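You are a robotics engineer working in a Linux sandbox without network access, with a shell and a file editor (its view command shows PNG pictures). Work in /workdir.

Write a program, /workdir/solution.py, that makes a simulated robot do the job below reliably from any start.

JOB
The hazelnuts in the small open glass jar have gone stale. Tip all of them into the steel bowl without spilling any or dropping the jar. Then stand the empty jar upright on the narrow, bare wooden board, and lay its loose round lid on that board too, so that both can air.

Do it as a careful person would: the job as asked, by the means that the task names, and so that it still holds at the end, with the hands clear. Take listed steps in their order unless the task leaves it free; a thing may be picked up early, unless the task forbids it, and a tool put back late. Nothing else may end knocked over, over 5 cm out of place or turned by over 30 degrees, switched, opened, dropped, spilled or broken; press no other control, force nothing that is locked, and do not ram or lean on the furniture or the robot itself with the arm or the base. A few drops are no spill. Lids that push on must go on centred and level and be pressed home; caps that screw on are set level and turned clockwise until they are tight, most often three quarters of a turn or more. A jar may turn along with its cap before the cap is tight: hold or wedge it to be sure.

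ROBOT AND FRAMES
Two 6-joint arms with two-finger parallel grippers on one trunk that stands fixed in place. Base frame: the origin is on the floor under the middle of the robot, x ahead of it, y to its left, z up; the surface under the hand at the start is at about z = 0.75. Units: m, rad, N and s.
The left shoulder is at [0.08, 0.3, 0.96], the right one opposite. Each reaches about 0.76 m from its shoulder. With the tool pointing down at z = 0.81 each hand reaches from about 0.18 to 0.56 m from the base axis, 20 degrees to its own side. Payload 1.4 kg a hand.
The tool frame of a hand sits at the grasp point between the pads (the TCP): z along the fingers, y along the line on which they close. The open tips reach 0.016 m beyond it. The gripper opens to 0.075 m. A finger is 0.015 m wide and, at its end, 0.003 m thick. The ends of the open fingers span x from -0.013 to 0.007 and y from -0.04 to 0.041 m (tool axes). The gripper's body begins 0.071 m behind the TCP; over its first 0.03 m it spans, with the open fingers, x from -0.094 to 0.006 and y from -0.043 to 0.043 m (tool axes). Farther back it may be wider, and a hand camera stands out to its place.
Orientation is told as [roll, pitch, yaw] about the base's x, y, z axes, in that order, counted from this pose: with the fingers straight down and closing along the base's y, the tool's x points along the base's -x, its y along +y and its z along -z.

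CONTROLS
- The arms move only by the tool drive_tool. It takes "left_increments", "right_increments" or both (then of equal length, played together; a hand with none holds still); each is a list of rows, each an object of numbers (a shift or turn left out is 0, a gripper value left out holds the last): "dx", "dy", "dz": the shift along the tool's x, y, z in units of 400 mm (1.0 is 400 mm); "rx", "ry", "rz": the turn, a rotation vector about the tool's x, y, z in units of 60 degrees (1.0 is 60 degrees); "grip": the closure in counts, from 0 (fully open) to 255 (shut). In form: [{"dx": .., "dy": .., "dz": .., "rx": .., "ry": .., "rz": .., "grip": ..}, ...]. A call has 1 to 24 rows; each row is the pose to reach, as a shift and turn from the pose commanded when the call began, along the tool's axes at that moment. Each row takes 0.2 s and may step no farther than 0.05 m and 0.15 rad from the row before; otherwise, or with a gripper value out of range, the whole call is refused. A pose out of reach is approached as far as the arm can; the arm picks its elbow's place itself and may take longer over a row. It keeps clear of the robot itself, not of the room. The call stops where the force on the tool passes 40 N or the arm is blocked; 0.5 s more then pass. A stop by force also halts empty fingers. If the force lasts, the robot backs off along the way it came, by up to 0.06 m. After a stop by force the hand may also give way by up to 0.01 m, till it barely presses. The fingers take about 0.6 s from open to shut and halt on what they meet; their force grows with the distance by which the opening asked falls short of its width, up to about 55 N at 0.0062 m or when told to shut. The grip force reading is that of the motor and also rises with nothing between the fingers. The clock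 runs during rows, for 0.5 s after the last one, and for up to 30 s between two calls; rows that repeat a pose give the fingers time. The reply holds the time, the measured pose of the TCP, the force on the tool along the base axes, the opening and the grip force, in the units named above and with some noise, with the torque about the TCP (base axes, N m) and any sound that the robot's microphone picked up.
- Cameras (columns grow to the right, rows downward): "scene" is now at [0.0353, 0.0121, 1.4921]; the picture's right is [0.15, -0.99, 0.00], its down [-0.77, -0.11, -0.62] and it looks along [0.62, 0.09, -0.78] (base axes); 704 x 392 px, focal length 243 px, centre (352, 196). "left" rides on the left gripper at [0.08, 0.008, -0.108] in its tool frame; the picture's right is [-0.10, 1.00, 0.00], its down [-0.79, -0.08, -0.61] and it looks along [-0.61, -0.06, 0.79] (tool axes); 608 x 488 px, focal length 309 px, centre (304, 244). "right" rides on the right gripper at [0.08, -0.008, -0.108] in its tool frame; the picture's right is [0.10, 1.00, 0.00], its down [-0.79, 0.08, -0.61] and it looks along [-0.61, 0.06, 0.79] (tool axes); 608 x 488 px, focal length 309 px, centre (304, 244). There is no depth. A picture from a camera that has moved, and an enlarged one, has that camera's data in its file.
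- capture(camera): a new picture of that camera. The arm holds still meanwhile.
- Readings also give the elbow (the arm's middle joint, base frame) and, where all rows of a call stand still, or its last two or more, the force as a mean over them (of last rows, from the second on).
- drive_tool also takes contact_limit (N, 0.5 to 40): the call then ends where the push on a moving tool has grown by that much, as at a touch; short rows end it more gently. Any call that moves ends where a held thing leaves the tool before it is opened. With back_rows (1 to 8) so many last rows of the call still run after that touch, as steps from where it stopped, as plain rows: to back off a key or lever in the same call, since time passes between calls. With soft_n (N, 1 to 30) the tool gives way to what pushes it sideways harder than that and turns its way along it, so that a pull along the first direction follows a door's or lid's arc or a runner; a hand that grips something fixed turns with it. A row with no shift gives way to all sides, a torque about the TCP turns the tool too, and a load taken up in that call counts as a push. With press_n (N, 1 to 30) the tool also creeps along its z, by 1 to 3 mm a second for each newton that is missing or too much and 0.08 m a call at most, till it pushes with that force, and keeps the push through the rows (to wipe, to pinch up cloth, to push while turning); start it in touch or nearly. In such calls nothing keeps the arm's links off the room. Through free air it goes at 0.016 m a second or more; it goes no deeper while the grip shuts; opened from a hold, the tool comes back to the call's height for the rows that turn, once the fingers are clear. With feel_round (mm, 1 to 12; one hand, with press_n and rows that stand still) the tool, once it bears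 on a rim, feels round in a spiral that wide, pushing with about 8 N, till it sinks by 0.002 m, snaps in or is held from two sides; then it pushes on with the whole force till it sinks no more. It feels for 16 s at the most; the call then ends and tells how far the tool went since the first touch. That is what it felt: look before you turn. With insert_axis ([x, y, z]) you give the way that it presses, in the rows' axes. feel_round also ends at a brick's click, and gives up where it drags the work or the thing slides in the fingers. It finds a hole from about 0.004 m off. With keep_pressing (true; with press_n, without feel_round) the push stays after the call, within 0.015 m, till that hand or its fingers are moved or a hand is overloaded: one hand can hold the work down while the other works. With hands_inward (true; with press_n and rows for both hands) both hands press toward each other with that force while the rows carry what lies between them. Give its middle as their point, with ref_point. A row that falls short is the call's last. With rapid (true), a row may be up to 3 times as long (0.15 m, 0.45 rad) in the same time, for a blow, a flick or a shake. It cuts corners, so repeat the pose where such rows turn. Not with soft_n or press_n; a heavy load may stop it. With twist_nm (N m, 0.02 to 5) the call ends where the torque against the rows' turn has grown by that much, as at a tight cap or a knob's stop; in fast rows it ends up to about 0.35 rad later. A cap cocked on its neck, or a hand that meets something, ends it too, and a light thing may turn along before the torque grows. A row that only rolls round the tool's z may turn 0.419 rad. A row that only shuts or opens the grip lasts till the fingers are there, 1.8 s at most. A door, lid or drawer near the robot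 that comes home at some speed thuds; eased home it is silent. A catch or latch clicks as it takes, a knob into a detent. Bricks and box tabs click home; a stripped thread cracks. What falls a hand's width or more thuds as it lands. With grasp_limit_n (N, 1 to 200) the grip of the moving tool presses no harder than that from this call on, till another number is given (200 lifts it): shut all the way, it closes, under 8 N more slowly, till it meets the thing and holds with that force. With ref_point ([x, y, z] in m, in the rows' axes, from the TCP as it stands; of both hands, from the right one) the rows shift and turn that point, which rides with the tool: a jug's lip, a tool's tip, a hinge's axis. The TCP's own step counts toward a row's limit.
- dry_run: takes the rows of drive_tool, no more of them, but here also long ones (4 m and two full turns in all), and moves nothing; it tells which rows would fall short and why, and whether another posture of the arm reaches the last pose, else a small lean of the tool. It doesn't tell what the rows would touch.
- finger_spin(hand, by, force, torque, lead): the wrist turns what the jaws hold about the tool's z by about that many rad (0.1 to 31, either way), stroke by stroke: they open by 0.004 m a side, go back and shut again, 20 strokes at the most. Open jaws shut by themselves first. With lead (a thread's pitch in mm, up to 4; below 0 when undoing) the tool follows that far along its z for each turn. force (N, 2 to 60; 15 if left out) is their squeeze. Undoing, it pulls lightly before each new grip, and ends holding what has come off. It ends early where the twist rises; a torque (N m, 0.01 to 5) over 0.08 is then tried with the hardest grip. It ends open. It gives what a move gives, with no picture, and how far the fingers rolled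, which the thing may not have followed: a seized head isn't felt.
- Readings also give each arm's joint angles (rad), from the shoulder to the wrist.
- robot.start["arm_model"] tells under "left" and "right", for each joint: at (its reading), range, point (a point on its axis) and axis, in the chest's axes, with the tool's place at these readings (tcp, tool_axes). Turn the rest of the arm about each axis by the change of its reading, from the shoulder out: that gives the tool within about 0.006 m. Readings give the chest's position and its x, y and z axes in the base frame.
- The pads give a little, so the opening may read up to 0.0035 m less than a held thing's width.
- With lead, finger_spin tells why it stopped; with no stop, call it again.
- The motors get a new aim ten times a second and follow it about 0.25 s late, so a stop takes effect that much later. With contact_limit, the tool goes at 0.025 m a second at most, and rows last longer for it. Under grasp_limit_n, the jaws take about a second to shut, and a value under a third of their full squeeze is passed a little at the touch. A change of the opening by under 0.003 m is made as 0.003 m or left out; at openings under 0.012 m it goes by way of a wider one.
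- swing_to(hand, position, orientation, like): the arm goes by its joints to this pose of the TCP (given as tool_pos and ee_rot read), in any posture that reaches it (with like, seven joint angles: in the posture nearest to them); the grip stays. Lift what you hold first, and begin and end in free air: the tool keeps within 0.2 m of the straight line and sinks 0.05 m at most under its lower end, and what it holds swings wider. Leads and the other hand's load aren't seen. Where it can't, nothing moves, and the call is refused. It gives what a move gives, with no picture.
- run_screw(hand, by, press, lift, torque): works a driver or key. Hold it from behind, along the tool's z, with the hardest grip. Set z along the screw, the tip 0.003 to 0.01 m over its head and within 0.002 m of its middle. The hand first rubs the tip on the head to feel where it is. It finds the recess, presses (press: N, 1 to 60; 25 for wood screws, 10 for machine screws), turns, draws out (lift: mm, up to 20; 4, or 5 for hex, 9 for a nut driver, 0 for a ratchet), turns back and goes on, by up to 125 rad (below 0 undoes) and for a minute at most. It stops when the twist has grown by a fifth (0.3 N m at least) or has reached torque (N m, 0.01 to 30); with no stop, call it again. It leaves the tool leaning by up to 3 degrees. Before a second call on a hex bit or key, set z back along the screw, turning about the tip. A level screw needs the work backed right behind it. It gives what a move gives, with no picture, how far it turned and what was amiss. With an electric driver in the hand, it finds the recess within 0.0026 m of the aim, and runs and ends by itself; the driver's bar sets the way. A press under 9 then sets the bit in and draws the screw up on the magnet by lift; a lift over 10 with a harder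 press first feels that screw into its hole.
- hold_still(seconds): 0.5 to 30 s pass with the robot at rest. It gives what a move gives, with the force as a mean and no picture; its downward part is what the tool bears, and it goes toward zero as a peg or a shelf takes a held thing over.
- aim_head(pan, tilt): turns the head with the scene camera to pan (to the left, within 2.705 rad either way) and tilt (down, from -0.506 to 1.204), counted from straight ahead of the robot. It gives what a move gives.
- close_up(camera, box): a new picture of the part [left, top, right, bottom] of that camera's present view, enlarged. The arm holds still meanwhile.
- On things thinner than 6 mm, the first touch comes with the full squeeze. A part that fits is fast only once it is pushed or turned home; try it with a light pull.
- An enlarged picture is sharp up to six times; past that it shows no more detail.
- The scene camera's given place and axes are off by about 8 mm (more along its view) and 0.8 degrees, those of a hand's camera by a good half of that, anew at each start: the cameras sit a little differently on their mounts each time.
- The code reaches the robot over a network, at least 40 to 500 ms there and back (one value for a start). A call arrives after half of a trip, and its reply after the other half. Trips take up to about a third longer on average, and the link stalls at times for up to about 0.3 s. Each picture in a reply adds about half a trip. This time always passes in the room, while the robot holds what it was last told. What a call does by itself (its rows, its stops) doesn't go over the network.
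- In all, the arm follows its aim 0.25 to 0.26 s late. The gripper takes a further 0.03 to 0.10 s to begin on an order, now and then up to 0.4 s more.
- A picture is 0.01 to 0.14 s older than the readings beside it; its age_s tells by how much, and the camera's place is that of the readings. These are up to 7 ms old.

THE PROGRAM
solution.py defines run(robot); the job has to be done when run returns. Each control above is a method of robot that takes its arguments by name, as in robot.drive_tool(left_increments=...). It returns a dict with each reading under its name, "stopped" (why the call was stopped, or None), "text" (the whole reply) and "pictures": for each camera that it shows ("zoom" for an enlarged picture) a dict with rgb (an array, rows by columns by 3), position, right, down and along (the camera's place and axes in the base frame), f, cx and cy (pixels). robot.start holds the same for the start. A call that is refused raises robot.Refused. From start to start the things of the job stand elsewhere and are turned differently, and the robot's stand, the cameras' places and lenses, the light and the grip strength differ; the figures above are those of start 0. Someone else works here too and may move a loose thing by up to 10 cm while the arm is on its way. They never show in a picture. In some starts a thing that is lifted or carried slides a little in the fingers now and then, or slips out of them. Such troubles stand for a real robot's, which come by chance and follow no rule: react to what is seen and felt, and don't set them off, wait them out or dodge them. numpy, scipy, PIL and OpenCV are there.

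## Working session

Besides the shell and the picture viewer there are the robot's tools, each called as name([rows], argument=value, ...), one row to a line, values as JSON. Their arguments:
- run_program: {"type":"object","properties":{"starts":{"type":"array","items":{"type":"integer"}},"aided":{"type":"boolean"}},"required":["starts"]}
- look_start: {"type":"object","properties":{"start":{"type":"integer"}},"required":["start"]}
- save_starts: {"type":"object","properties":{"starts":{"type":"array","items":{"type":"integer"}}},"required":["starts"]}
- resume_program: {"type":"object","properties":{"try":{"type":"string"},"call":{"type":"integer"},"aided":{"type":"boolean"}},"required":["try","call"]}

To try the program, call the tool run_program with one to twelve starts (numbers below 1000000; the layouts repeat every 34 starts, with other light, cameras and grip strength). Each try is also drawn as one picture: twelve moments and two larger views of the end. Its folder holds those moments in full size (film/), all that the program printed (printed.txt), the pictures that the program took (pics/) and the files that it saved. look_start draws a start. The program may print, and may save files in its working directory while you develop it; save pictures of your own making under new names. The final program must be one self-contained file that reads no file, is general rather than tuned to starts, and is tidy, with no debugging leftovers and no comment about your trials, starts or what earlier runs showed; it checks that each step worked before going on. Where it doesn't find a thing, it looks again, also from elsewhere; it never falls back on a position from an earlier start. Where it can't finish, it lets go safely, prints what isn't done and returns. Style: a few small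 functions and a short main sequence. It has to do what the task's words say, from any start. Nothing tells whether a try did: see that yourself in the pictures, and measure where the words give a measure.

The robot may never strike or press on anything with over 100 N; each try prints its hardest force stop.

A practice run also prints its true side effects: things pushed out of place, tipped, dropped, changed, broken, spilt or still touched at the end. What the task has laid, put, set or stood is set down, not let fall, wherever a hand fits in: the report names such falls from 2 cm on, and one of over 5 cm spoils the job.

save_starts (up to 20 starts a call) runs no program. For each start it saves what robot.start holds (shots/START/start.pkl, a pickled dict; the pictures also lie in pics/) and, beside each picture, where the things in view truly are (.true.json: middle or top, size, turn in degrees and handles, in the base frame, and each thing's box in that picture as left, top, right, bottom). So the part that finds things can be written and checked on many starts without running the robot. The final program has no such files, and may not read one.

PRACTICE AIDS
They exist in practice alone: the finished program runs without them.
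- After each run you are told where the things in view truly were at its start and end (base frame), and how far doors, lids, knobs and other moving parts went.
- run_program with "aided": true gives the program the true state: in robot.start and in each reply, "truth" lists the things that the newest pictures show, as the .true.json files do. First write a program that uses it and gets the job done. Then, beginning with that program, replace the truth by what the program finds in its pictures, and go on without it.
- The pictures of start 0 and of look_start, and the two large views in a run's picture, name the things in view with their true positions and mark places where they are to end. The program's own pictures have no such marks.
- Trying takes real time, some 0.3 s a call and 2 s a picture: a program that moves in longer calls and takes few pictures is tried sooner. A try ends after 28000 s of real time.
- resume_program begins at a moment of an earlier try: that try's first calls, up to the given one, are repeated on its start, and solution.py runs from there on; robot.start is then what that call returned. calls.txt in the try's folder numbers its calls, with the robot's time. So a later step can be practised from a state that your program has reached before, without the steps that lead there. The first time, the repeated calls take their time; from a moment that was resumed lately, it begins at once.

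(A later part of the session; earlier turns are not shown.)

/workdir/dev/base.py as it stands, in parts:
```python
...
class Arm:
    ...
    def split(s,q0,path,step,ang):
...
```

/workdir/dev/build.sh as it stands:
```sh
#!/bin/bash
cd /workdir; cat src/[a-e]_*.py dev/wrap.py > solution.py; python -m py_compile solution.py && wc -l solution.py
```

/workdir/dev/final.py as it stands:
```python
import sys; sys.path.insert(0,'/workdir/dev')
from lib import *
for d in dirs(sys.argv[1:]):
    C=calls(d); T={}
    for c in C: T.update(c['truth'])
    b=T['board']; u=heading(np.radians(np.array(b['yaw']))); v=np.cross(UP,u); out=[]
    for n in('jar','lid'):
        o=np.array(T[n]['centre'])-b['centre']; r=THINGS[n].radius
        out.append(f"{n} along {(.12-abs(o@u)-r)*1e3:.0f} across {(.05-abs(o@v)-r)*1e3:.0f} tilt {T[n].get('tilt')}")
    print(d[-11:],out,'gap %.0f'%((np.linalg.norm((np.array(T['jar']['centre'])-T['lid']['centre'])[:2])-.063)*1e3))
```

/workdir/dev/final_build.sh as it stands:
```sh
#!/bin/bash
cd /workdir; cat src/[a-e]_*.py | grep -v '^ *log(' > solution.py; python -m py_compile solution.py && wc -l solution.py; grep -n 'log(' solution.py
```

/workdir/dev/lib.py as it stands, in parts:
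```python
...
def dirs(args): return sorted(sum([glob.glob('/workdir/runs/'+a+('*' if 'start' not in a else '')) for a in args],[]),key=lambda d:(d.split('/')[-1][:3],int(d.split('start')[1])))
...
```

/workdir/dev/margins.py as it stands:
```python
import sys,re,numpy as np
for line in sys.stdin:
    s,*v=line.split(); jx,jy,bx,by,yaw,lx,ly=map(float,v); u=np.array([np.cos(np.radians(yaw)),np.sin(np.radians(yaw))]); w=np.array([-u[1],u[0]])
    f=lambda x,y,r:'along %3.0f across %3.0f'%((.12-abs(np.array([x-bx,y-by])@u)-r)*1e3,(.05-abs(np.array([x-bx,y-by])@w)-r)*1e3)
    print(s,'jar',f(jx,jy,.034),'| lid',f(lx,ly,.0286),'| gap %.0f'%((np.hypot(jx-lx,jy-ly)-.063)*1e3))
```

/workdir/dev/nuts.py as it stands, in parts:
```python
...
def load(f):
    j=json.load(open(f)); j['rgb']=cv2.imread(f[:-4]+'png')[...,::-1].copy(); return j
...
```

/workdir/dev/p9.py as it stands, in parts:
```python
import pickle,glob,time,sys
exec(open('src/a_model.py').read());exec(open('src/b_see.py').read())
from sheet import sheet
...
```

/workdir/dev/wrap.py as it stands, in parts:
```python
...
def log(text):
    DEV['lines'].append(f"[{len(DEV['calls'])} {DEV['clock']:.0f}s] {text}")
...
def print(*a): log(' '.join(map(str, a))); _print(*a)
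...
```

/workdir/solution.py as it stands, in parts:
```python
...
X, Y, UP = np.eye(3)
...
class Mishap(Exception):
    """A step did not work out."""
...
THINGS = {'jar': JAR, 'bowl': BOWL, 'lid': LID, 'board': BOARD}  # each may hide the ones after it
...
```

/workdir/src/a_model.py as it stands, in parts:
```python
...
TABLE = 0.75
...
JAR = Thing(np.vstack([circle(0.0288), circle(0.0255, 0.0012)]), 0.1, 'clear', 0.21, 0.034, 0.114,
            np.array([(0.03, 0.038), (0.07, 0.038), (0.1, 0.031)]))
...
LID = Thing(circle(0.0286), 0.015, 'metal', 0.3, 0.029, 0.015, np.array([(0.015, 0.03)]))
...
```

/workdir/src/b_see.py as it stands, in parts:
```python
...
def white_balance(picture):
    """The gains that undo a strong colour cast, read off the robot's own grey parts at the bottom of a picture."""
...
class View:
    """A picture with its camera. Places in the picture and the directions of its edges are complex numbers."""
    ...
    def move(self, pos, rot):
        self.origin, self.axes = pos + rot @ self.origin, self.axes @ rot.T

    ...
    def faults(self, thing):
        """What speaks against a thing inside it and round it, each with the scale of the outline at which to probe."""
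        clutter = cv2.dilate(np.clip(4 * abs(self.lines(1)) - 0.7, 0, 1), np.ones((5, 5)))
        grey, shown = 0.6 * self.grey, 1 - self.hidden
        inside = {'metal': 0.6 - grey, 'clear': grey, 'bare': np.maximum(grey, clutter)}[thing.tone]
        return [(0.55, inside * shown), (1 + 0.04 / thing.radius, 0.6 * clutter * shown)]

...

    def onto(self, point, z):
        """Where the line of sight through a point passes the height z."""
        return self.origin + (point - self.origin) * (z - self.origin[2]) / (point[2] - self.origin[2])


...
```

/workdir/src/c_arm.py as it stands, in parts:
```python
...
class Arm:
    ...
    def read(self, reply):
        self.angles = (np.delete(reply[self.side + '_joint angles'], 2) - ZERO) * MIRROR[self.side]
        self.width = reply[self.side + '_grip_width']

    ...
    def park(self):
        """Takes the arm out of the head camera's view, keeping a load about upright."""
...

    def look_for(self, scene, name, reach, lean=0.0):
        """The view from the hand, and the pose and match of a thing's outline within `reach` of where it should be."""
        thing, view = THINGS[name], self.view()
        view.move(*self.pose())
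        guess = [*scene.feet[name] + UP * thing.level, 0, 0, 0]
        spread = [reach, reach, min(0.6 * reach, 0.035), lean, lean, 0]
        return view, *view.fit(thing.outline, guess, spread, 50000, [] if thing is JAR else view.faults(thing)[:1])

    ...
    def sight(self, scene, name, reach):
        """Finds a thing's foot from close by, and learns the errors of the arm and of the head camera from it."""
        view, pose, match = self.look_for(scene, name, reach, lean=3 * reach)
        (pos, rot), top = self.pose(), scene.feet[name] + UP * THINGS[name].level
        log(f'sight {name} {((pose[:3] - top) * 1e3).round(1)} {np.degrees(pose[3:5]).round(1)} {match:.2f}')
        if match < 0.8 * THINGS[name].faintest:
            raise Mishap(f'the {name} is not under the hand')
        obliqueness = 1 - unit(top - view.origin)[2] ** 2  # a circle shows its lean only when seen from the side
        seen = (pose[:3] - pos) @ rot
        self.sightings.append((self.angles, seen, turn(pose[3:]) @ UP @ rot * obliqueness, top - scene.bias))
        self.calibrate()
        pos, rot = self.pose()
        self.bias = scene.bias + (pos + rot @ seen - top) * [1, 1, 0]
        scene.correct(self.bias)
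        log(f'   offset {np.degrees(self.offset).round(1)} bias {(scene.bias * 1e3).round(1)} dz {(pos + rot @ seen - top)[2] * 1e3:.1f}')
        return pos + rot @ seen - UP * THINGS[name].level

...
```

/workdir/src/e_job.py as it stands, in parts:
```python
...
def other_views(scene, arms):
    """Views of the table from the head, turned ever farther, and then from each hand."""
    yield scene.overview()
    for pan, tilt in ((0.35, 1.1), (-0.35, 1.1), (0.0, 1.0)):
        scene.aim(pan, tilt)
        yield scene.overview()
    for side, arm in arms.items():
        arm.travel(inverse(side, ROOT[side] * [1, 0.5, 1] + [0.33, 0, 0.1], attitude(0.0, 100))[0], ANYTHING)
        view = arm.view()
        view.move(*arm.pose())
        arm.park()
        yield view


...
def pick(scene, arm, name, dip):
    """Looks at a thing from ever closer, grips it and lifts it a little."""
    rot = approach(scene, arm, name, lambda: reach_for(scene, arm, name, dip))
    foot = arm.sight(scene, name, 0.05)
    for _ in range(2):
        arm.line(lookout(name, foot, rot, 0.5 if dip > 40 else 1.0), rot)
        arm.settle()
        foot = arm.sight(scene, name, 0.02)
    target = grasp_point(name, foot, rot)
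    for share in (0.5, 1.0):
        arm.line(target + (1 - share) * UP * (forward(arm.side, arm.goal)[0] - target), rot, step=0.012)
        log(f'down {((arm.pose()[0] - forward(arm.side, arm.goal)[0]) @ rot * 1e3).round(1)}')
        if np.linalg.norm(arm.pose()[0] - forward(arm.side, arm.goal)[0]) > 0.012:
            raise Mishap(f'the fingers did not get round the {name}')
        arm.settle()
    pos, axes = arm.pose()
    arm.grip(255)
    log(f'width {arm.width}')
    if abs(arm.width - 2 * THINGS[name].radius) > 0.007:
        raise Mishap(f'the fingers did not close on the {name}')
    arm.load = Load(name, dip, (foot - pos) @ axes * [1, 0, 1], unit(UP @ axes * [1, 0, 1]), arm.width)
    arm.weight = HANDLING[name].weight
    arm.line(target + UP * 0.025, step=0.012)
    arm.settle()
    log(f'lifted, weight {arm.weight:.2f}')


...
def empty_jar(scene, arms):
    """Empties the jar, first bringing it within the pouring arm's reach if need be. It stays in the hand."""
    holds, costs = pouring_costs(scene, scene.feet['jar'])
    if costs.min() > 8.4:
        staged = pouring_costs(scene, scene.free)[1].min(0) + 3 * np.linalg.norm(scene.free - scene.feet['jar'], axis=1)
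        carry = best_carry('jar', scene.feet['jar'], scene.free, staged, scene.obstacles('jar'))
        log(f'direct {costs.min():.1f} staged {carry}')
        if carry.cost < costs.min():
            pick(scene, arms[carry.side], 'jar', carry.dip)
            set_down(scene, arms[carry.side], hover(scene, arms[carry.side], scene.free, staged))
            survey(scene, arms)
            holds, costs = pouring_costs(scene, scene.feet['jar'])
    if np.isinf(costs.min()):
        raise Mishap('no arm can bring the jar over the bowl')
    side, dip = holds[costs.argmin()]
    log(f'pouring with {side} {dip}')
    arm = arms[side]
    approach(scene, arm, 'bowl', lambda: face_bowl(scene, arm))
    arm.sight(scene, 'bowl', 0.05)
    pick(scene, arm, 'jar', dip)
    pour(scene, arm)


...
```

```bash
cd /workdir && python dev/margins.py <<'EOF'
110 0.759 -0.117 0.739 -0.142 -128 0.695 -0.185
111 0.607 -0.202 0.552 -0.203 -8 0.49 -0.189
112 0.636 -0.246 0.602 -0.212 134 0.556 -0.166
114 0.415 -0.315 0.453 -0.273 -123 0.478 -0.216
115 0.73 -0.075 0.73 -0.145 90 0.727 -0.203
116 0.599 -0.252 0.552 -0.213 133 0.519 -0.179
117 0.713 -0.246 0.706 -0.316 84 0.695 -0.377
118 0.762 -0.114 0.757 -0.166 88 0.74 -0.244
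119 0.392 -0.178 0.376 -0.238 74 0.358 -0.294
120 0.662 -0.205 0.628 -0.232 -149 0.569 -0.265
121 0.715 -0.395 0.69 -0.419 38 0.635 -0.458
122 0.682 0.015 0.68 0.01 -37 0.611 0.053
123 0.767 -0.184 0.757 -0.182 158 0.679 -0.163
125 0.792 -0.233 0.782 -0.233 166 0.698 -0.221
126 0.746 -0.346 0.734 -0.283 -80 0.706 -0.208
128 0.708 -0.005 0.666 -0.028 23 0.606 -0.055
129 0.634 -0.241 0.598 -0.189 -64 0.571 -0.131
130 0.79 -0.259 0.79 -0.271 -155 0.719 -0.296
131 0.762 -0.172 0.74 -0.167 170 0.684 -0.154
133 0.751 -0.37 0.731 -0.308 -76 0.703 -0.23
134 0.561 -0.269 0.53 -0.24 143 0.473 -0.201
EOF
python - <<'EOF'
import glob,cv2,numpy as np
F=sorted(glob.glob('runs/028_start114/pics/*.png'))[4:]
print([f.split('/')[-1][:-4] for f in F])
A=[]
for f in F[:24]:
    im=cv2.resize(cv2.imread(f),(256,190),interpolation=cv2.INTER_AREA); cv2.putText(im,f.split('/')[-1][:-4],(4,20),0,.6,(0,255,0),2); A.append(im)
A+=[A[0]*0]
cv2.imwrite('view/a.png',np.vstack([np.hstack(A[k:k+5]) for k in range(0,25,5)]))
EOF
```

```text
110 jar along  54 across  16 | lid along  30 across  13 | gap 30
111 jar along  32 across   7 | lid along  28 across  16 | gap 55
112 jar along  38 across  15 | lid along  26 across  20 | gap 50
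114 jar along  30 across   7 | lid along  30 across  11 | gap 54
115 jar along  16 across  16 | lid along  33 across  18 | gap 65
116 jar along  25 across   8 | lid along  44 across  20 | gap 45
117 jar along  16 across  16 | lid along  30 across  17 | gap 69
118 jar along  34 across  13 | lid along  13 across   7 | gap 69
119 jar along  24 across  15 | lid along  33 across  20 | gap 58
120 jar along  43 across  10 | lid along  24 across  19 | gap 48
121 jar along  52 across  12 | lid along  24 across  18 | gap 39
122 jar along  85 across  11 | lid along  10 across  14 | gap 18
123 jar along  76 across  14 | lid along  12 across  10 | gap 27
125 jar along  76 across  14 | lid along   7 across  13 | gap 32
126 jar along  22 across  15 | lid along  13 across   7 | gap 81
128 jar along  38 across  11 | lid along  26 across  20 | gap 51
129 jar along  23 across   6 | lid along  27 across  20 | gap 64
130 jar along  81 across   5 | lid along  16 across  14 | gap 17
131 jar along  63 across  15 | lid along  34 across  18 | gap 17
133 jar along  21 across  12 | lid along   9 across  13 | gap 85
134 jar along  44 across  11 | lid along  22 across  18 | gap 48
['011_zoom', '012_zoom', '013_zoom', '014_zoom', '015_zoom', '017_zoom', '022_left', '024_left', '029_left', '032_left', '036_left', '041_left', '074_left', '131_left', '179_zoom', '196_zoom', '197_zoom', '198_zoom', '199_zoom', '200_zoom', '205_right', '207_right', '212_right', '216_right', '229_zoom', '230_zoom', '231_zoom', '232_zoom', '233_zoom', '238_right', '240_right', '244_right', '248_right', '279_zoom', '293_zoom', '294_zoom', '295_zoom', '297_zoom', '298_zoom', '301_right', '303_right', '307_right', '312_right', '322_zoom', '336_zoom', '337_zoom', '338_zoom', '339_zoom', '340_zoom']
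```

View /workdir/view/a.png

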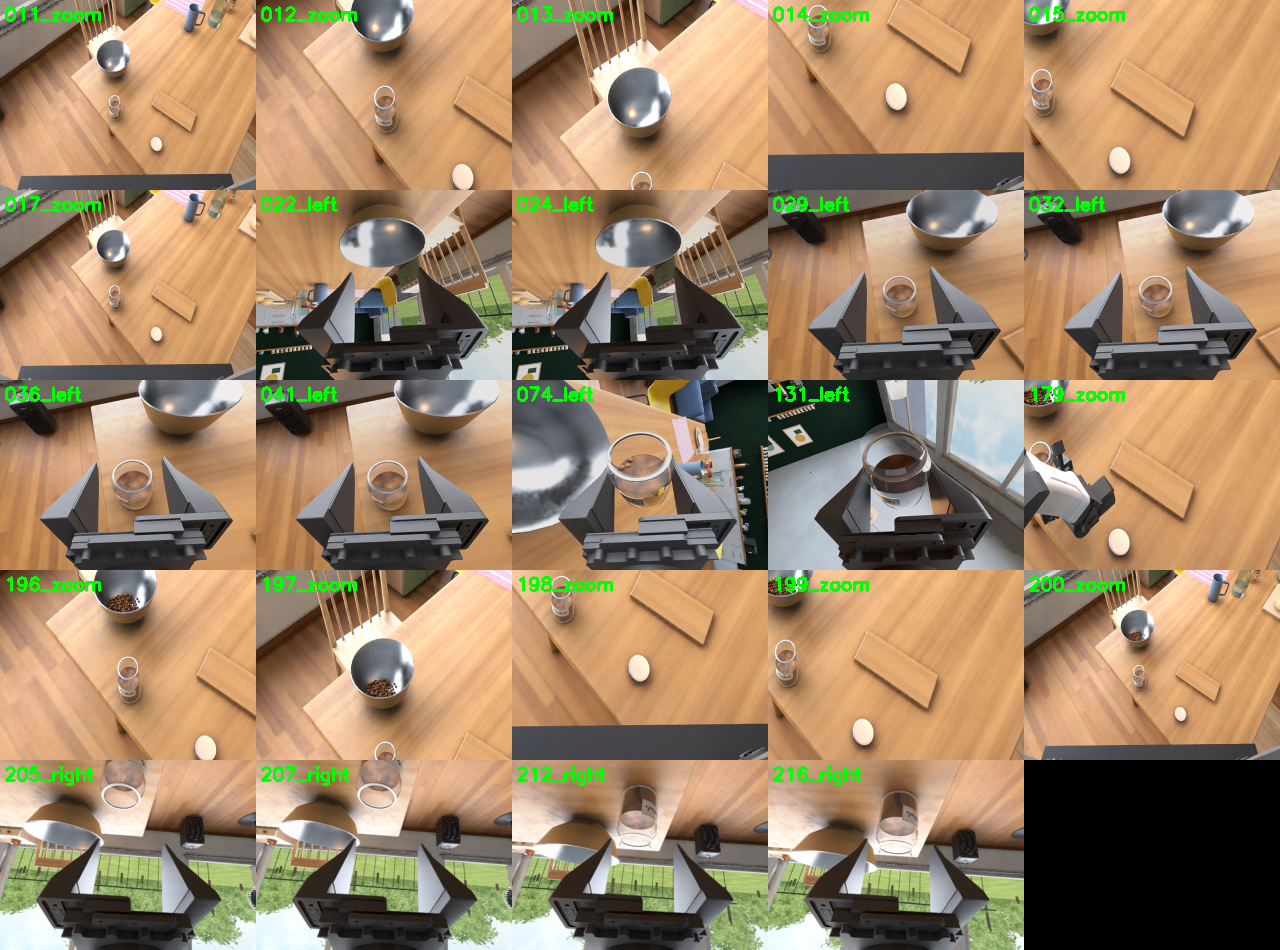

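```bash
cd /workdir && python - <<'EOF'
import glob,cv2,json,numpy as np
A=[]
for n in '207_right 212_right 216_right 229_zoom 240_right 244_right 248_right 196_zoom'.split():
    f='runs/028_start114/pics/'+n; j=json.load(open(f+'.json')); print(n,j['position'],j['along'],j['f'])
    im=cv2.imread(f+'.png'); im=cv2.resize(im[:330,130:480] if 'right' in n else im[30:360,180:530],(320,302)); cv2.putText(im,n,(4,20),0,.6,(0,255,0),2); A.append(im)
cv2.imwrite('view/a.png',np.vstack([np.hstack(A[k:k+4]) for k in (0,4)]))
EOF
sed -n '178,232p' runs/028_start114/calls.txt | tr '\n' ';'
```

```text
207_right [0.3208, -0.0394, 0.9806] [0.6689, 0.6816, -0.2967] 309.1
212_right [0.3413, -0.0406, 0.9353] [0.6694, 0.6578, -0.3452] 309.1
216_right [0.3524, -0.0388, 0.9267] [0.6644, 0.6413, -0.3837] 309.1
229_zoom [0.0293, -0.0, 1.4839] [0.5396, -0.0003, -0.8419] 748.9
240_right [0.4053, -0.0092, 0.9434] [0.7106, 0.6819, -0.1729] 309.1
244_right [0.3978, -0.0097, 0.9088] [0.7091, 0.6852, -0.166] 309.1
248_right [0.3998, -0.0025, 0.901] [0.7186, 0.6775, -0.1571] 309.1
196_zoom [0.0293, -0.0, 1.4839] [0.5396, -0.0003, -0.8419] 748.9
178 182.1 s capture;179 184.0 s hold_still;180 184.1 s capture;181 186.1 s drive_tool;182 186.8 s drive_tool;183 187.9 s hold_still;184 188.0 s capture;185 189.6 s drive_tool;186 190.4 s drive_tool;187 191.5 s hold_still;188 191.6 s capture;189 193.8 s drive_tool;190 194.6 s drive_tool;191 195.9 s drive_tool;192 196.7 s drive_tool;193 198.3 s drive_tool;194 199.1 s drive_tool;195 200.3 s drive_tool;196 204.5 s drive_tool;197 208.4 s drive_tool;198 209.2 s swing_to;199 209.3 s close_up;200 209.7 s close_up;201 210.1 s close_up;202 210.5 s close_up;203 211.0 s close_up;204 217.4 s drive_tool;205 221.6 s drive_tool;206 222.6 s hold_still;207 222.7 s capture;208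 224.6 s hold_still;209 224.7 s capture;210 226.6 s drive_tool;211 227.3 s drive_tool;212 228.4 s hold_still;213 228.5 s capture;214 230.2 s drive_tool;215 230.9 s drive_tool;216 232.0 s hold_still;217 232.1 s capture;218 234.4 s drive_tool;219 235.2 s drive_tool;220 236.6 s drive_tool;221 237.3 s drive_tool;222 238.8 s drive_tool;223 239.6 s swing_to;224 240.4 s swing_to;225 241.2 s swing_to;226 242.0 s swing_to;227 242.8 s swing_to;228 245.5 s swing_to;229 246.3 s swing_to;230 247.1 s swing_to;231 247.9 s swing_to;232 248.8 s swing_to;
```

View /workdir/view/a.png

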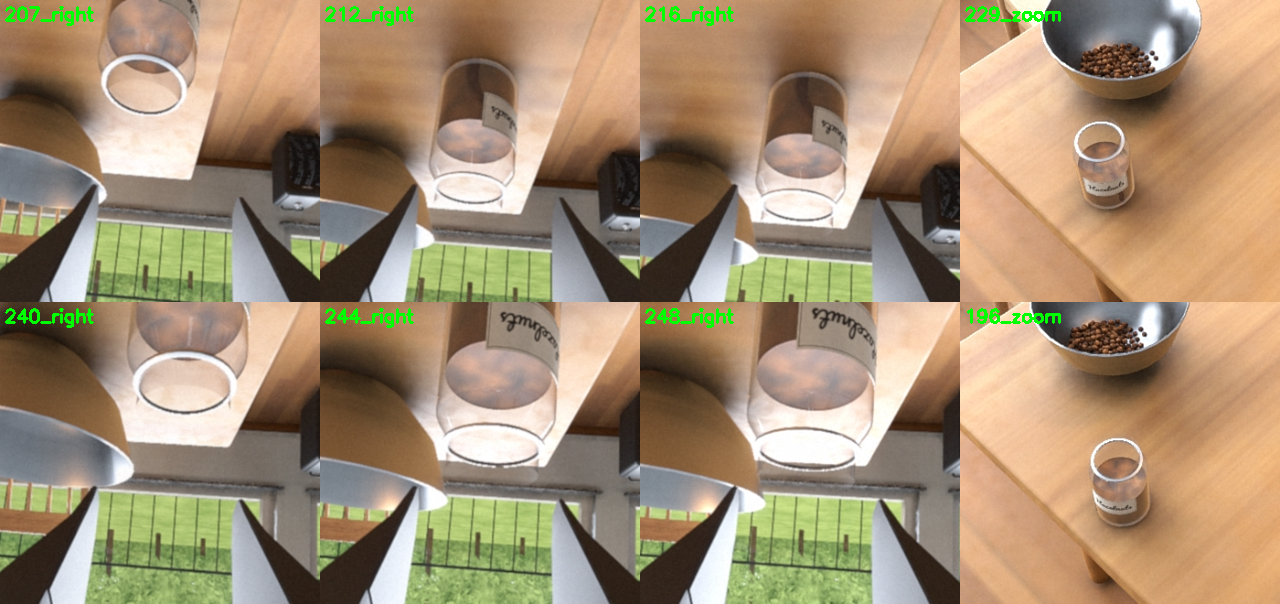

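```bash
cd /workdir && cat > dev/veto.py <<'EOF'
"""Narrow against wide match on consecutive close sightings."""
import sys; sys.path.insert(0,'/workdir/dev')
from nuts import *
def fit(v,thing,top,reach,lean):
    return v.fit(thing.outline,[*top,0,0,0],[reach,reach,min(.6*reach,.035),lean,lean,0],50000,[] if thing is JAR else v.faults(thing)[:1])
for d in dirs(sys.argv[1:]):
    F=sorted(glob.glob(d+'/pics/*.json'))[3:]; groups=[[]]
    for f in F:
        if f.endswith(('left.json','right.json')): groups[-1].append(f)
        elif groups[-1]: groups.append([])
    groups=[g for g in groups if len(g)>=4]; out=[]
    for g in groups:
        if len(g)>6: g=g[2:6]
        elif len(g)!=4: continue
        V=[View(load(f),white_balance(load(f))) for f in g[1:]]; v=V[0]
        c=[]
        for th in(JAR,LID):
            ray=v.axes[2]-.35*v.axes[1]; top=v.onto(v.origin+ray,TABLE+th.level)
            c.append((*fit(v,th,top,.1,.15),th))
        pose,m,th=max(c,key=lambda x:x[1]/x[2].faintest); s='%s %.2f'%('jar' if th is JAR else 'lid',m)
        for v in V[1:]:
            p2,m2=fit(v,th,pose[:3],.02,.15); p3,m3=fit(v,th,pose[:3],.1,0)
            s+=' %.2f/%.2f'%(m2,m3)+('!%.0fmm'%(np.linalg.norm(p3[:3]-p2[:3])*1e3) if m2<.9*m3 else '')
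        out.append(s)
    print(d[-8:],' | '.join(out),flush=True)
EOF
(timeout 570 python dev/veto.py 029 > /tmp/v2.txt 2>&1 &); timeout 570 python dev/veto.py 028; cat /tmp/v2.txt
```

```text
start110 jar 0.39 0.37/0.37 0.36/0.36 | jar 0.26 0.33/0.32 0.32/0.31 | jar 0.36 0.40/0.37 0.40/0.37 | lid 0.61 0.61/0.57 0.62/0.57
start111 jar 0.32 0.42/0.25 0.41/0.25 | jar 0.31 0.29/0.25 0.29/0.25 | jar 0.40 0.40/0.37 0.38/0.37 | lid 0.56 0.58/0.53 0.57/0.51
start112 jar 0.38 0.37/0.33 0.37/0.34 | jar 0.33 0.31/0.30 0.31/0.30 | lid 0.53 0.55/0.51 0.55/0.51
start114 jar 0.38 0.36/0.36 0.36/0.35 | jar 0.40 0.20/0.35!57mm 0.17/0.30!55mm | jar 0.39 0.26/0.25 0.22/0.18 | lid 0.53 0.55/0.53 0.54/0.51
start115 lid 0.50 0.42/0.41 0.45/0.45 | jar 0.24 0.38/0.35 0.37/0.35 | lid 0.60 0.60/0.40 0.59/0.38
start116 lid 0.53 0.55/0.55 0.54/0.54 | jar 0.44 0.41/0.37 0.42/0.37 | lid 0.61 0.60/0.53 0.61/0.53
start117 jar 0.33 0.31/0.29 0.30/0.29 | jar 0.43 0.35/0.31 0.37/0.34 | lid 0.56 0.57/0.55 0.56/0.54
start118 jar 0.23 0.20/0.16 0.21/0.17 | jar 0.25 0.25/0.22 0.26/0.22 | lid 0.58 0.58/0.53 0.58/0.53
start119 jar 0.33 0.32/0.31 0.32/0.31 | lid 0.54 0.55/0.55 0.55/0.54
start120 jar 0.36 0.34/0.34 0.34/0.34 | jar 0.36 0.37/0.30 0.37/0.29 | lid 0.59 0.54/0.50 0.55/0.50
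start121 jar 0.27 0.25/0.25 0.24/0.20 | jar 0.38 0.37/0.34 0.38/0.36 | lid 0.57 0.59/0.56 0.59/0.56
start122 jar 0.35 0.33/0.32 0.33/0.33 | jar 0.38 0.38/0.35 0.36/0.33 | lid 0.57 0.58/0.53 0.59/0.53
start123 jar 0.33 0.32/0.32 0.14/0.12 | jar 0.28 0.28/0.30 0.29/0.28 | lid 0.58 0.58/0.58 0.60/0.60
start124 jar 0.27 0.29/0.36!8mm 0.32/0.36!7mm | jar 0.17 0.26/0.35!13mm 0.25/0.34!14mm | jar 0.16 0.17/0.14 0.15/0.15 | jar 0.23 0.26/0.37!14mm 0.25/0.36!14mm | jar 0.16 0.16/0.13 0.17/0.15 | jar 0.21 0.26/0.36!15mm 0.25/0.36!16mm | jar 0.16 0.13/0.12 0.11/0.09 | jar 0.28 0.34/0.35 0.32/0.33 | jar 0.16 0.16/0.14 0.17/0.14
start125 jar 0.24 0.26/0.39!26mm 0.26/0.37!26mm | jar 0.23 0.29/0.28 0.28/0.27 | jar 0.31 0.31/0.15 0.32/0.16 | lid 0.59 0.60/0.49 0.59/0.46
start126 jar 0.35 0.34/0.32 0.33/0.31 | jar 0.29 0.34/0.37 0.35/0.38 | lid 0.57 0.52/0.51 0.51/0.50
start128 jar 0.33 0.32/0.31 0.00/0.09!144mm | jar 0.34 0.39/0.34 0.40/0.35 | lid 0.59 0.61/0.55 0.60/0.56
start129 jar 0.25 0.31/0.31 0.32/0.32 | jar 0.40 0.35/0.33 0.35/0.32 | lid 0.60 0.59/0.59 0.61/0.61
start130 jar 0.37 0.38/0.38 0.40/0.39 | jar 0.35 0.40/0.46!18mm 0.38/0.45!24mm | jar 0.36 0.31/0.21 0.33/0.22 | lid 0.56 0.54/0.53 0.54/0.53
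```

```bash
cd /workdir && python - <<'EOF'
def sub(f, pairs):
    s = open('src/' + f).read()
    for a, b in pairs:
        assert s.count(a) == 1, (f, a, s.count(a))
        s = s.replace(a, b)
    open('src/' + f, 'w').write(s)
s=open('src/c_arm.py').read()
a=s.index('    def look_for('); b=s.index("        obliqueness = ")
s=s[:a]+'''    def look(self):
        """The hand camera's view in the base frame."""
        view = self.view()
        view.move(*self.pose())
        return view

    def sees(self, scene, name):
        """Whether a thing shows best where it should be, rather than anywhere round there."""
        pose, _ = self.look().spot(THINGS[name], scene.feet[name])
        log(f'sees {name} {((pose[:3] - scene.feet[name] - UP * THINGS[name].level) * 1e3).round(0)} {_:.2f}')
        return np.linalg.norm(pose[:2] - scene.feet[name][:2]) < 0.025

    def sight(self, scene, name, reach):
        """Finds a thing's foot from close by, and learns the errors of the arm and of the head camera from it."""
        view, thing, foot = self.look(), THINGS[name], scene.feet[name]
        pose, match = view.spot(thing, foot, reach, lean=min(3 * reach, 0.15))
        _, rival = view.spot(thing, foot)
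        (pos, rot), top = self.pose(), foot + UP * thing.level
        log(f'sight {name} {((pose[:3] - top) * 1e3).round(1)} {np.degrees(pose[3:5]).round(1)} {match:.2f} rival {rival:.2f}')
        if match < 0.8 * max(thing.faintest, rival):
            raise Mishap(f'the {name} is not under the hand')
'''+s[b:]
s=s.replace("return pos + rot @ seen - UP * THINGS[name].level","return pos + rot @ seen - UP * thing.level")
open('src/c_arm.py','w').write(s)
sub('b_see.py', [
('''    def onto(self, point, z):
''','''    def spot(self, thing, foot, reach=0.1, lean=0.0):
        """The pose and match of a thing's outline, seen from close by, within `reach` of where it should be."""
        spread = [reach, reach, min(0.6 * reach, 0.035), lean, lean, 0]
        faults = [] if thing is JAR else self.faults(thing)[:1]
        return self.fit(thing.outline, [*foot + UP * thing.level, 0, 0, 0], spread, 50000, faults)

    def onto(self, point, z):
'''),
])
sub('e_job.py', [
("""        view = arm.view()
        view.move(*arm.pose())
        arm.park()
""","""        view = arm.look()
        arm.park()
"""),
("foot = arm.sight(scene, name, 0.05)", "foot = arm.sight(scene, name, 0.06)"),
("arm.sight(scene, 'bowl', 0.05)", "arm.sight(scene, 'bowl', 0.06)"),
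])
EOF
awk 'length > 120 && !/^ *log\(/ {print FILENAME": "FNR": "length}' src/*.py; cp solution.py dev/solution_final_027.py; dev/build.sh; cat dev/moved.py; python dev/moved.py 01 02[0-6] 2>&1 | tail -30
```

```text
989 solution.py
import sys,pickle,numpy as np
sys.path.insert(0,'/workdir/dev')
from held import dirs,S
for d in dirs(sys.argv[1:]):
    C=pickle.load(open(d+'/calls.pkl','rb')); last={}
    for i,c in enumerate(C):
        held=[l[0] for l,o in c['held'].values()]
        for n,t in c['truth'].items():
            if n not in S.THINGS: continue
            p=np.array(t['centre'])
            if n in last and n not in held and np.linalg.norm(p-last[n])>0.0045:
                r=c['read']; 
                print(d[5:],i+1,c['name'],r.get('clock'),n,last[n],'->',p,'tilt',t.get('tilt'),[ (s,np.round(np.linalg.norm(np.array(r[s+'_tool_pos'])-last[n]),3)) for s in('left','right') if s+'_tool_pos' in r])
            last[n]=p
011_start6 30 drive_tool 39.5 jar [0.313 0.139 0.807] -> [0.318 0.139 0.807] tilt 1 [('left', np.float64(0.009)), ('right', np.float64(0.749))]
012_start0 75 drive_tool 130.9 jar [0.452 0.007 0.807] -> [0.4   0.027 0.807] tilt 0 [('left', np.float64(0.669)), ('right', np.float64(0.092))]
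012_start0 76 drive_tool 131.8 jar [0.4   0.027 0.807] -> [0.387 0.032 0.807] tilt 0 [('left', np.float64(0.631)), ('right', np.float64(0.103))]
012_start4 152 drive_tool 335.4 jar [ 0.503 -0.18   0.808] -> [ 0.507 -0.176  0.808] tilt 3 [('left', np.float64(0.845)), ('right', np.float64(0.015))]
012_start16 177 drive_tool 259.0 lid [ 0.756 -0.233  0.774] -> [ 0.757 -0.233  0.769] tilt 0 [('left', np.float64(1.027)), ('right', np.float64(0.019))]
014_start38 50 drive_tool 79.8 jar [ 0.482 -0.197  0.807] -> [ 0.487 -0.192  0.807] tilt 1 [('left', np.float64(0.852)), ('right', np.float64(0.018))]
014_start38 247 drive_tool 397.8 lid [ 0.721 -0.264  0.77 ] -> [ 0.725 -0.263  0.776] tilt 2 [('left', np.float64(1.032)), ('right', np.float64(0.025))]
014_start38 248 drive_tool 398.8 lid [ 0.725 -0.263  0.776] -> [ 0.725 -0.263  0.769] tilt 0 [('left', np.float64(1.032)), ('right', np.float64(0.018))]
014_start42 134 drive_tool 210.3 jar [ 0.749 -0.13   0.819] -> [ 0.744 -0.132  0.819] tilt 0 [('left', np.float64(0.933)), ('right', np.float64(0.023))]
014_start43 92 drive_tool 151.5 jar [ 0.492 -0.098  0.807] -> [ 0.486 -0.096  0.807] tilt 0 [('left', np.float64(0.021)), ('right', np.float64(0.618))]
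014_start43 94 drive_tool 154.4 jar [ 0.485 -0.096  0.807] -> [ 0.48  -0.093  0.807] tilt 0 [('left', np.float64(0.12)), ('right', np.float64(0.615))]
014_start44 92 drive_tool 172.1 jar [ 0.525 -0.341  0.808] -> [ 0.527 -0.341  0.815] tilt 3 [('left', np.float64(0.994)), ('right', np.float64(0.028))]
014_start44 93 drive_tool 173.3 jar [ 0.527 -0.341  0.815] -> [ 0.534 -0.343  0.807] tilt 0 [('left', np.float64(0.993)), ('right', np.float64(0.03))]
014_start44 240 drive_tool 445.4 lid [ 0.556 -0.17   0.77 ] -> [ 0.554 -0.176  0.769] tilt 0 [('left', np.float64(0.873)), ('right', np.float64(0.016))]
014_start47 95 drive_tool 152.5 jar [ 0.727 -0.078  0.824] -> [ 0.721 -0.08   0.82 ] tilt 2 [('left', np.float64(0.88)), ('right', np.float64(0.018))]
014_start52 107 drive_tool 198.7 jar [0.432 0.075 0.807] -> [0.438 0.069 0.813] tilt 1 [('left', np.float64(0.019)), ('right', np.float64(0.727))]
014_start52 108 drive_tool 200.0 jar [0.438 0.069 0.813] -> [0.442 0.067 0.807] tilt 0 [('left', np.float64(0.016)), ('right', np.float64(0.722))]
Traceback (most recent call last):
  File "/workdir/dev/moved.py", line 5, in <module>
    C=pickle.load(open(d+'/calls.pkl','rb')); last={}
                  ~~~~^^^^^^^^^^^^^^^^^^^^^
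FileNotFoundError: [Errno 2] No such file or directory: 'runs/015_start44/calls.pkl'
```

run_program(starts=[124,114,14,20,0,1093], aided=true)

```text
start 124: the program ran to its end; ended at 269 s after 224 calls; force stops 0; side effects: none; picture: runs/036_start124/film.png
truly, at the start (base frame, m): hazelnuts jar middle [0.484, -0.062, 0.807], turned -71.0 degrees; mixing bowl middle [0.575, 0.2, 0.801], turned 166.0 degrees; serving board middle [0.671, -0.136, 0.756], turned 34.0 degrees; lid middle [0.48, -0.196, 0.757], turned -180.0 degrees
truly, at the end (base frame, m): hazelnuts jar middle [0.697, -0.112, 0.819], turned -86.0 degrees; mixing bowl middle [0.575, 0.2, 0.801], turned 166.0 degrees; serving board middle [0.671, -0.136, 0.756], turned 34.0 degrees; lid middle [0.612, -0.171, 0.769], turned -168.0 degrees
Done: the hazelnuts are in the bowl, and the jar and its lid are on the board.

start 114: the program ran to its end; ended at 338 s after 337 calls; force stops 0; side effects: none; picture: runs/036_start114/film.png
truly, at the start (base frame, m): hazelnuts jar middle [0.439, 0.062, 0.807], turned -103.0 degrees; mixing bowl middle [0.695, 0.08, 0.801], turned 136.0 degrees; serving board middle [0.453, -0.273, 0.756], turned -123.0 degrees; lid middle [0.296, -0.154, 0.757], turned 135.0 degrees
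truly, at the end (base frame, m): hazelnuts jar middle [0.417, -0.323, 0.819], turned -146.0 degrees; mixing bowl middle [0.695, 0.08, 0.801], turned 136.0 degrees; serving board middle [0.453, -0.273, 0.756], turned -123.0 degrees; lid middle [0.478, -0.222, 0.769], turned 111.0 degrees
Done: the hazelnuts are in the bowl, and the jar and its lid are on the board.

start 14: the program ran to its end; ended at 306 s after 257 calls; force stops 0; side effects: none; picture: runs/036_start14/film.png
truly, at the start (base frame, m): hazelnuts jar middle [0.356, 0.089, 0.807], turned 6.0 degrees; mixing bowl middle [0.629, 0.18, 0.801], turned -37.0 degrees; serving board middle [0.552, -0.213, 0.756], turned 133.0 degrees; lid middle [0.303, -0.091, 0.757], turned 135.0 degrees
truly, at the end (base frame, m): hazelnuts jar middle [0.593, -0.257, 0.819], turned -42.0 degrees; mixing bowl middle [0.629, 0.18, 0.801], turned -37.0 degrees; serving board middle [0.552, -0.213, 0.756], turned 133.0 degrees; lid middle [0.507, -0.166, 0.769], turned -178.0 degrees
Done: the hazelnuts are in the bowl, and the jar and its lid are on the board.

start 20: the program ran to its end; ended at 302 s after 265 calls; force stops 0; side effects: none; picture: runs/036_start20/film.png
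truly, at the start (base frame, m): hazelnuts jar middle [0.474, 0.101, 0.807], turned 161.0 degrees; mixing bowl middle [0.626, 0.327, 0.801], turned 39.0 degrees; serving board middle [0.68, 0.01, 0.756], turned -36.0 degrees; lid middle [0.43, -0.173, 0.757], turned -180.0 degrees
truly, at the end (base frame, m): hazelnuts jar middle [0.708, -0.018, 0.819], turned 136.0 degrees; mixing bowl middle [0.626, 0.327, 0.801], turned 39.0 degrees; serving board middle [0.68, 0.01, 0.756], turned -37.0 degrees; lid middle [0.619, 0.049, 0.769], turned -150.0 degrees
Done: the hazelnuts are in the bowl, and the jar and its lid are on the board.

start 0: the program ran to its end; ended at 292 s after 270 calls; force stops 0; side effects: none; picture: runs/036_start0/film.png
truly, at the start (base frame, m): hazelnuts jar middle [0.454, 0.004, 0.807], turned 56.0 degrees; mixing bowl middle [0.624, 0.182, 0.801], turned -139.0 degrees; serving board middle [0.487, -0.261, 0.756], turned -114.0 degrees; lid middle [0.257, -0.116, 0.757], turned 135.0 degrees
truly, at the end (base frame, m): hazelnuts jar middle [0.466, -0.312, 0.819], turned 8.0 degrees; mixing bowl middle [0.624, 0.182, 0.801], turned -139.0 degrees; serving board middle [0.487, -0.261, 0.756], turned -114.0 degrees; lid middle [0.505, -0.202, 0.769], turned 93.0 degrees
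Trouble: the jar is not under the hand.
Done: the hazelnuts are in the bowl, and the jar and its lid are on the board.

start 1093: the program ran to its end; ended at 450 s after 360 calls; force stops 0; side effects: none; picture: runs/036_start1093/film.png
truly, at the start (base frame, m): hazelnuts jar middle [0.481, -0.095, 0.807], turned 57.0 degrees; mixing bowl middle [0.6, 0.113, 0.801], turned -175.0 degrees; serving board middle [0.694, -0.145, 0.756], turned 101.0 degrees; lid middle [0.43, -0.297, 0.757], turned -180.0 degrees
truly, at the end (base frame, m): hazelnuts jar middle [0.682, -0.081, 0.819], turned 54.0 degrees; mixing bowl middle [0.6, 0.113, 0.801], turned -175.0 degrees; serving board middle [0.694, -0.145, 0.756], turned 101.0 degrees; lid middle [0.7, -0.226, 0.769], turned -174.0 degrees
Done: the hazelnuts are in the bowl, and the jar and its lid are on the board.
```

```bash
cd /workdir && for d in runs/030_*; do echo "== $d"; grep -E "sight|Trouble|nuts |sees" $d/log.txt | sed -E 's/^\[[0-9]+ [0-9]+s\] //; s/ +/ /g; s/\] \[[^]]*\]/]/' | tr '\n' ';'; echo; done; python dev/final.py 030; python dev/p24.py 030
```

```text
== runs/030_*
grep: runs/030_*/log.txt: No such file or directory
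```

```bash
cd /workdir && for d in runs/036_*; do echo "== $d"; grep -E "sight|Trouble|nuts |sees" $d/log.txt | sed -E 's/^\[[0-9]+ [0-9]+s\] //; s/ +/ /g; s/\] \[[^]]*\]/]/; s/sight //; s/ rival /\//' | tr '\n' ';'; echo; done; python dev/final.py 036; python dev/p24.py 036; python dev/moved.py 036
```

```text
== runs/036_start0
sees bowl [-18. 7. -19.] 0.29;bowl [-17.8 6.7 -14.1] 0.37/0.30;sees jar [5. 1. 3.] 0.34;jar [4.6 0.3 2.2] 0.34/0.34;jar [ 0. -0.5 1.2] 0.31/0.30;jar [-0.8 -0.4 0. ] 0.31/0.31;sees bowl [ 3. -0. 1.] 0.17;nuts 0.0031 ring 0.33 [ -0. 1. 1. -76. -2. -83.];sees jar [-11. 8. 5.] 0.39;jar [-11.4 8.5 4.5] 0.39/0.39;jar [15.9 20. 2.6] 0.07/0.41;Trouble: the jar is not under the hand.;sees jar [-1. 2. 2.] 0.39;jar [-0.8 1.2 1.7] 0.40/0.40;jar [ 1.6 -1.8 0.2] 0.38/0.38;jar [-0.4 -0.5 0.3] 0.40/0.40;sees lid [-7. 1. 3.] 0.54;lid [-6.6 1.2 2.5] 0.55/0.55;lid [0.4 1. 0.9] 0.55/0.54;lid [ 0.9 0.4 -0.1] 0.55/0.55;Done: the hazelnuts are in the bowl, and the jar and its lid are on the board.;
== runs/036_start1093
sees bowl [20. 4. 1.] 0.23;bowl [14.5 3.8 1.4] 0.50/0.21;sees jar [-4. 11. 7.] 0.28;jar [-4.3 12. 11.3] 0.29/0.28;jar [ 2.4 0.3 -0.5] 0.30/0.27;jar [ 0.8 -1.8 -0.3] 0.29/0.26;sees bowl [ 43. 15. -35.] 0.13;nuts 0.0016 ring 0.34 [ 0. -1. -0. -110. 11. -92.];sees jar [-0. -2. -6.] 0.40;jar [-1.2 -2.9 -3.5] 0.41/0.40;jar [ 1.5 1.6 -3. ] 0.35/0.34;jar [-0.7 0.4 -1.6] 0.34/0.34;sees lid [-2. 3. -3.] 0.55;lid [-2.6 2.8 -1.8] 0.56/0.55;lid [ 1.5 0.1 -3. ] 0.55/0.55;lid [ 0.6 0.5 -1.9] 0.56/0.54;Done: the hazelnuts are in the bowl, and the jar and its lid are on the board.;
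== runs/036_start114
sees bowl [ 10. -16. 7.] 0.44;bowl [ 12.2 -15.5 4.5] 0.51/0.45;sees jar [-3. -3. 4.] 0.37;jar [-3.1 -3.9 5.6] 0.37/0.37;jar [ 2.7 1.5 -0.7] 0.36/0.36;jar [ 0.4 -0.1 -1.2] 0.35/0.35;sees bowl [ 46. -1. -28.] 0.18;nuts 0.0019 ring 0.28 [ -1. 1. -3. 145. -20. 68.];sees jar [ 10. -15. -14.] 0.36;jar [ 7.9 -16.8 -10.3] 0.40/0.35;jar [ 0.7 -0.5 1.1] 0.41/0.40;jar [ 1.4 -2.1 1.4] 0.42/0.40;sees lid [-6. -0. 3.] 0.51;lid [-5.3 -0.2 2.7] 0.51/0.51;lid [1.4 0.1 1.5] 0.55/0.54;lid [ 0.5 -0.9 -0. ] 0.54/0.53;Done: the hazelnuts are in the bowl, and the jar and its lid are on the board.;
== runs/036_start124
sees bowl [ 6. 11. -8.] 0.42;bowl [ 3.4 12.2 -5.4] 0.45/0.42;sees jar [-2. -5. 5.] 0.37;jar [-1.8 -5.4 4.7] 0.37/0.37;jar [ 3.4 0.9 -0.2] 0.37/0.37;jar [-1. -0.7 -0.2] 0.37/0.36;sees bowl [ 6. 1. -2.] 0.21;nuts 0.0000 ring 0.30 [ -2. 1. 1. 42. -62. 16.];sees jar [ 6. 10. 0.] 0.34;jar [2.1 8.6 2.5] 0.39/0.35;jar [ 3.9 0.8 -2.4] 0.35/0.33;jar [-1. -1.1 -1.6] 0.35/0.34;sees lid [-8. -3. 2.] 0.54;lid [-6.4 -3.1 1.7] 0.54/0.54;lid [-0.7 -0.4 0.5] 0.56/0.55;lid [0. 0.5 1. ] 0.57/0.57;Done: the hazelnuts are in the bowl, and the jar and its lid are on the board.;
== runs/036_start14
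sees bowl [14. -8. 8.] 0.38;bowl [14. -6.5 5.9] 0.45/0.37;sees jar [-2. -3. 4.] 0.27;jar [-1.2 -1.4 4.6] 0.28/0.27;jar [-0.4 0.4 0.7] 0.27/0.25;jar [1.1 0.8 1.3] 0.27/0.26;sees bowl [3. 5. 4.] 0.16;nuts 0.0021 ring 0.31 [-4. 0. 1. -2. 34. 18.];sees jar [12. 7. 4.] 0.39;jar [12.3 7.2 4.5] 0.40/0.39;jar [ 0.4 -1.7 1.3] 0.42/0.41;jar [ 1. -0.7 0.5] 0.41/0.41;sees lid [-1. 2. 0.] 0.58;lid [-1.8 1.6 0.4] 0.58/0.58;lid [-0.1 -0.8 1.4] 0.60/0.60;lid [ 2. -0.5 0.1] 0.60/0.60;Done: the hazelnuts are in the bowl, and the jar and its lid are on the board.;
== runs/036_start20
sees bowl [ 8. 2. -15.] 0.41;bowl [ 3.4 1.7 -10.2] 0.46/0.41;sees jar [15. -9. 15.] 0.32;jar [14.7 -9.4 12.7] 0.33/0.32;jar [ 0.5 0.6 -0.3] 0.33/0.32;jar [-0.2 0. -0.5] 0.33/0.32;sees bowl [ 4. -4. 0.] 0.21;nuts 0.0067 ring 0.31 [ -3. -2. -1. 20. 24. -50.];sees jar [-10. -4. 34.] 0.21;jar [ 2.8 9.4 29.4] 0.44/0.22;jar [ 2.2 -1.6 0.5] 0.40/0.40;jar [ 0.1 -0.7 0.5] 0.40/0.40;sees lid [-4. -9. 4.] 0.55;lid [-4.2 -8.7 2.5] 0.56/0.55;lid [-1.4 -1.9 1.1] 0.56/0.56;lid [ 0.2 -0.7 -0.2] 0.57/0.57;Done: the hazelnuts are in the bowl, and the jar and its lid are on the board.;
/036_start0 ['jar along 31 across 14 tilt 0', 'lid along 30 across 13 tilt 0'] gap 54
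036_start14 ['jar along 26 across 16 tilt 0', 'lid along 26 across 20 tilt 0'] gap 62
036_start20 ['jar along 47 across 10 tilt 0', 'lid along 19 across 15 tilt 0'] gap 48
36_start114 ['jar along 24 across 13 tilt 0', 'lid along 35 across 14 tilt 0'] gap 55
36_start124 ['jar along 51 across 11 tilt 0', 'lid along 23 across 17 tilt 0'] gap 40
6_start1093 ['jar along 21 across 16 tilt 0', 'lid along 10 across 11 tilt 0'] gap 83
/036_start0 rim gap fw 21@54 back 30@51 | lip z [39. 75.] lip r [15. 23.] max tilt 162.0
036_start14 rim gap fw 28@64 back 40@155 | lip z [34. 73.] lip r [21. 26.] max tilt 160.0
036_start20 rim gap fw 17@51 back 30@52 | lip z [39. 75.] lip r [13. 23.] max tilt 161.0
36_start114 rim gap fw 22@59 back 35@162 | lip z [30. 66.] lip r [18. 25.] max tilt 162.0
36_start124 rim gap fw 33@59 back 44@76 | lip z [39. 72.] lip r [14. 22.] max tilt 163.0
6_start1093 rim gap fw 24@89 back 38@162 | lip z [28. 73.] lip r [20. 26.] max tilt 162.0
036_start0 174 drive_tool 176.0 jar [0.459 0.004 0.807] -> [0.429 0.049 0.807] tilt 0 [('left', np.float64(0.674)), ('right', np.float64(0.093))]
```

```bash
cd /workdir && python - <<'EOF'
def sub(f, pairs):
    s = open('src/' + f).read()
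    for a, b in pairs:
        assert s.count(a) == 1, (f, a, s.count(a))
        s = s.replace(a, b)
    open('src/' + f, 'w').write(s)
sub('b_see.py', [
('''    def spot(self, thing, foot, reach=0.1, lean=0.0):
        """The pose and match of a thing's outline, seen from close by, within `reach` of where it should be."""
        spread = [reach, reach, min(0.6 * reach, 0.035), lean, lean, 0]
''','''    def spot(self, thing, foot, reach=0.1, rise=0.02, lean=0.0):
        """The pose and match of a thing's outline, seen from close by, within so much of where it should be."""
        spread = [reach, reach, rise, lean, lean, 0]
'''),
])
sub('c_arm.py', [
("view.spot(thing, foot, reach, lean=min(3 * reach, 0.15))","view.spot(thing, foot, reach, rise=0.6 * reach, lean=min(3 * reach, 0.15))"),
])
EOF
dev/final_build.sh; awk 'length > 120' solution.py; grep -n -i -E "truth|pickle|open\(|start [0-9]|debug|trial" solution.py; md5sum solution.py
```

```text
933 solution.py
168:    colours = np.log(cv2.blur(picture['rgb'], (5, 5))[-rows:, columns:-columns].reshape(-1, 3) + 12.0)
185:        slopes = [np.gradient(c, axis=1) + 1j * np.gradient(c, axis=0) for c in (np.log(rgb.sum(2)), 1.5 * self.warmth)]
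37388e4fe958563945b8f889e731bd1e  solution.py
```

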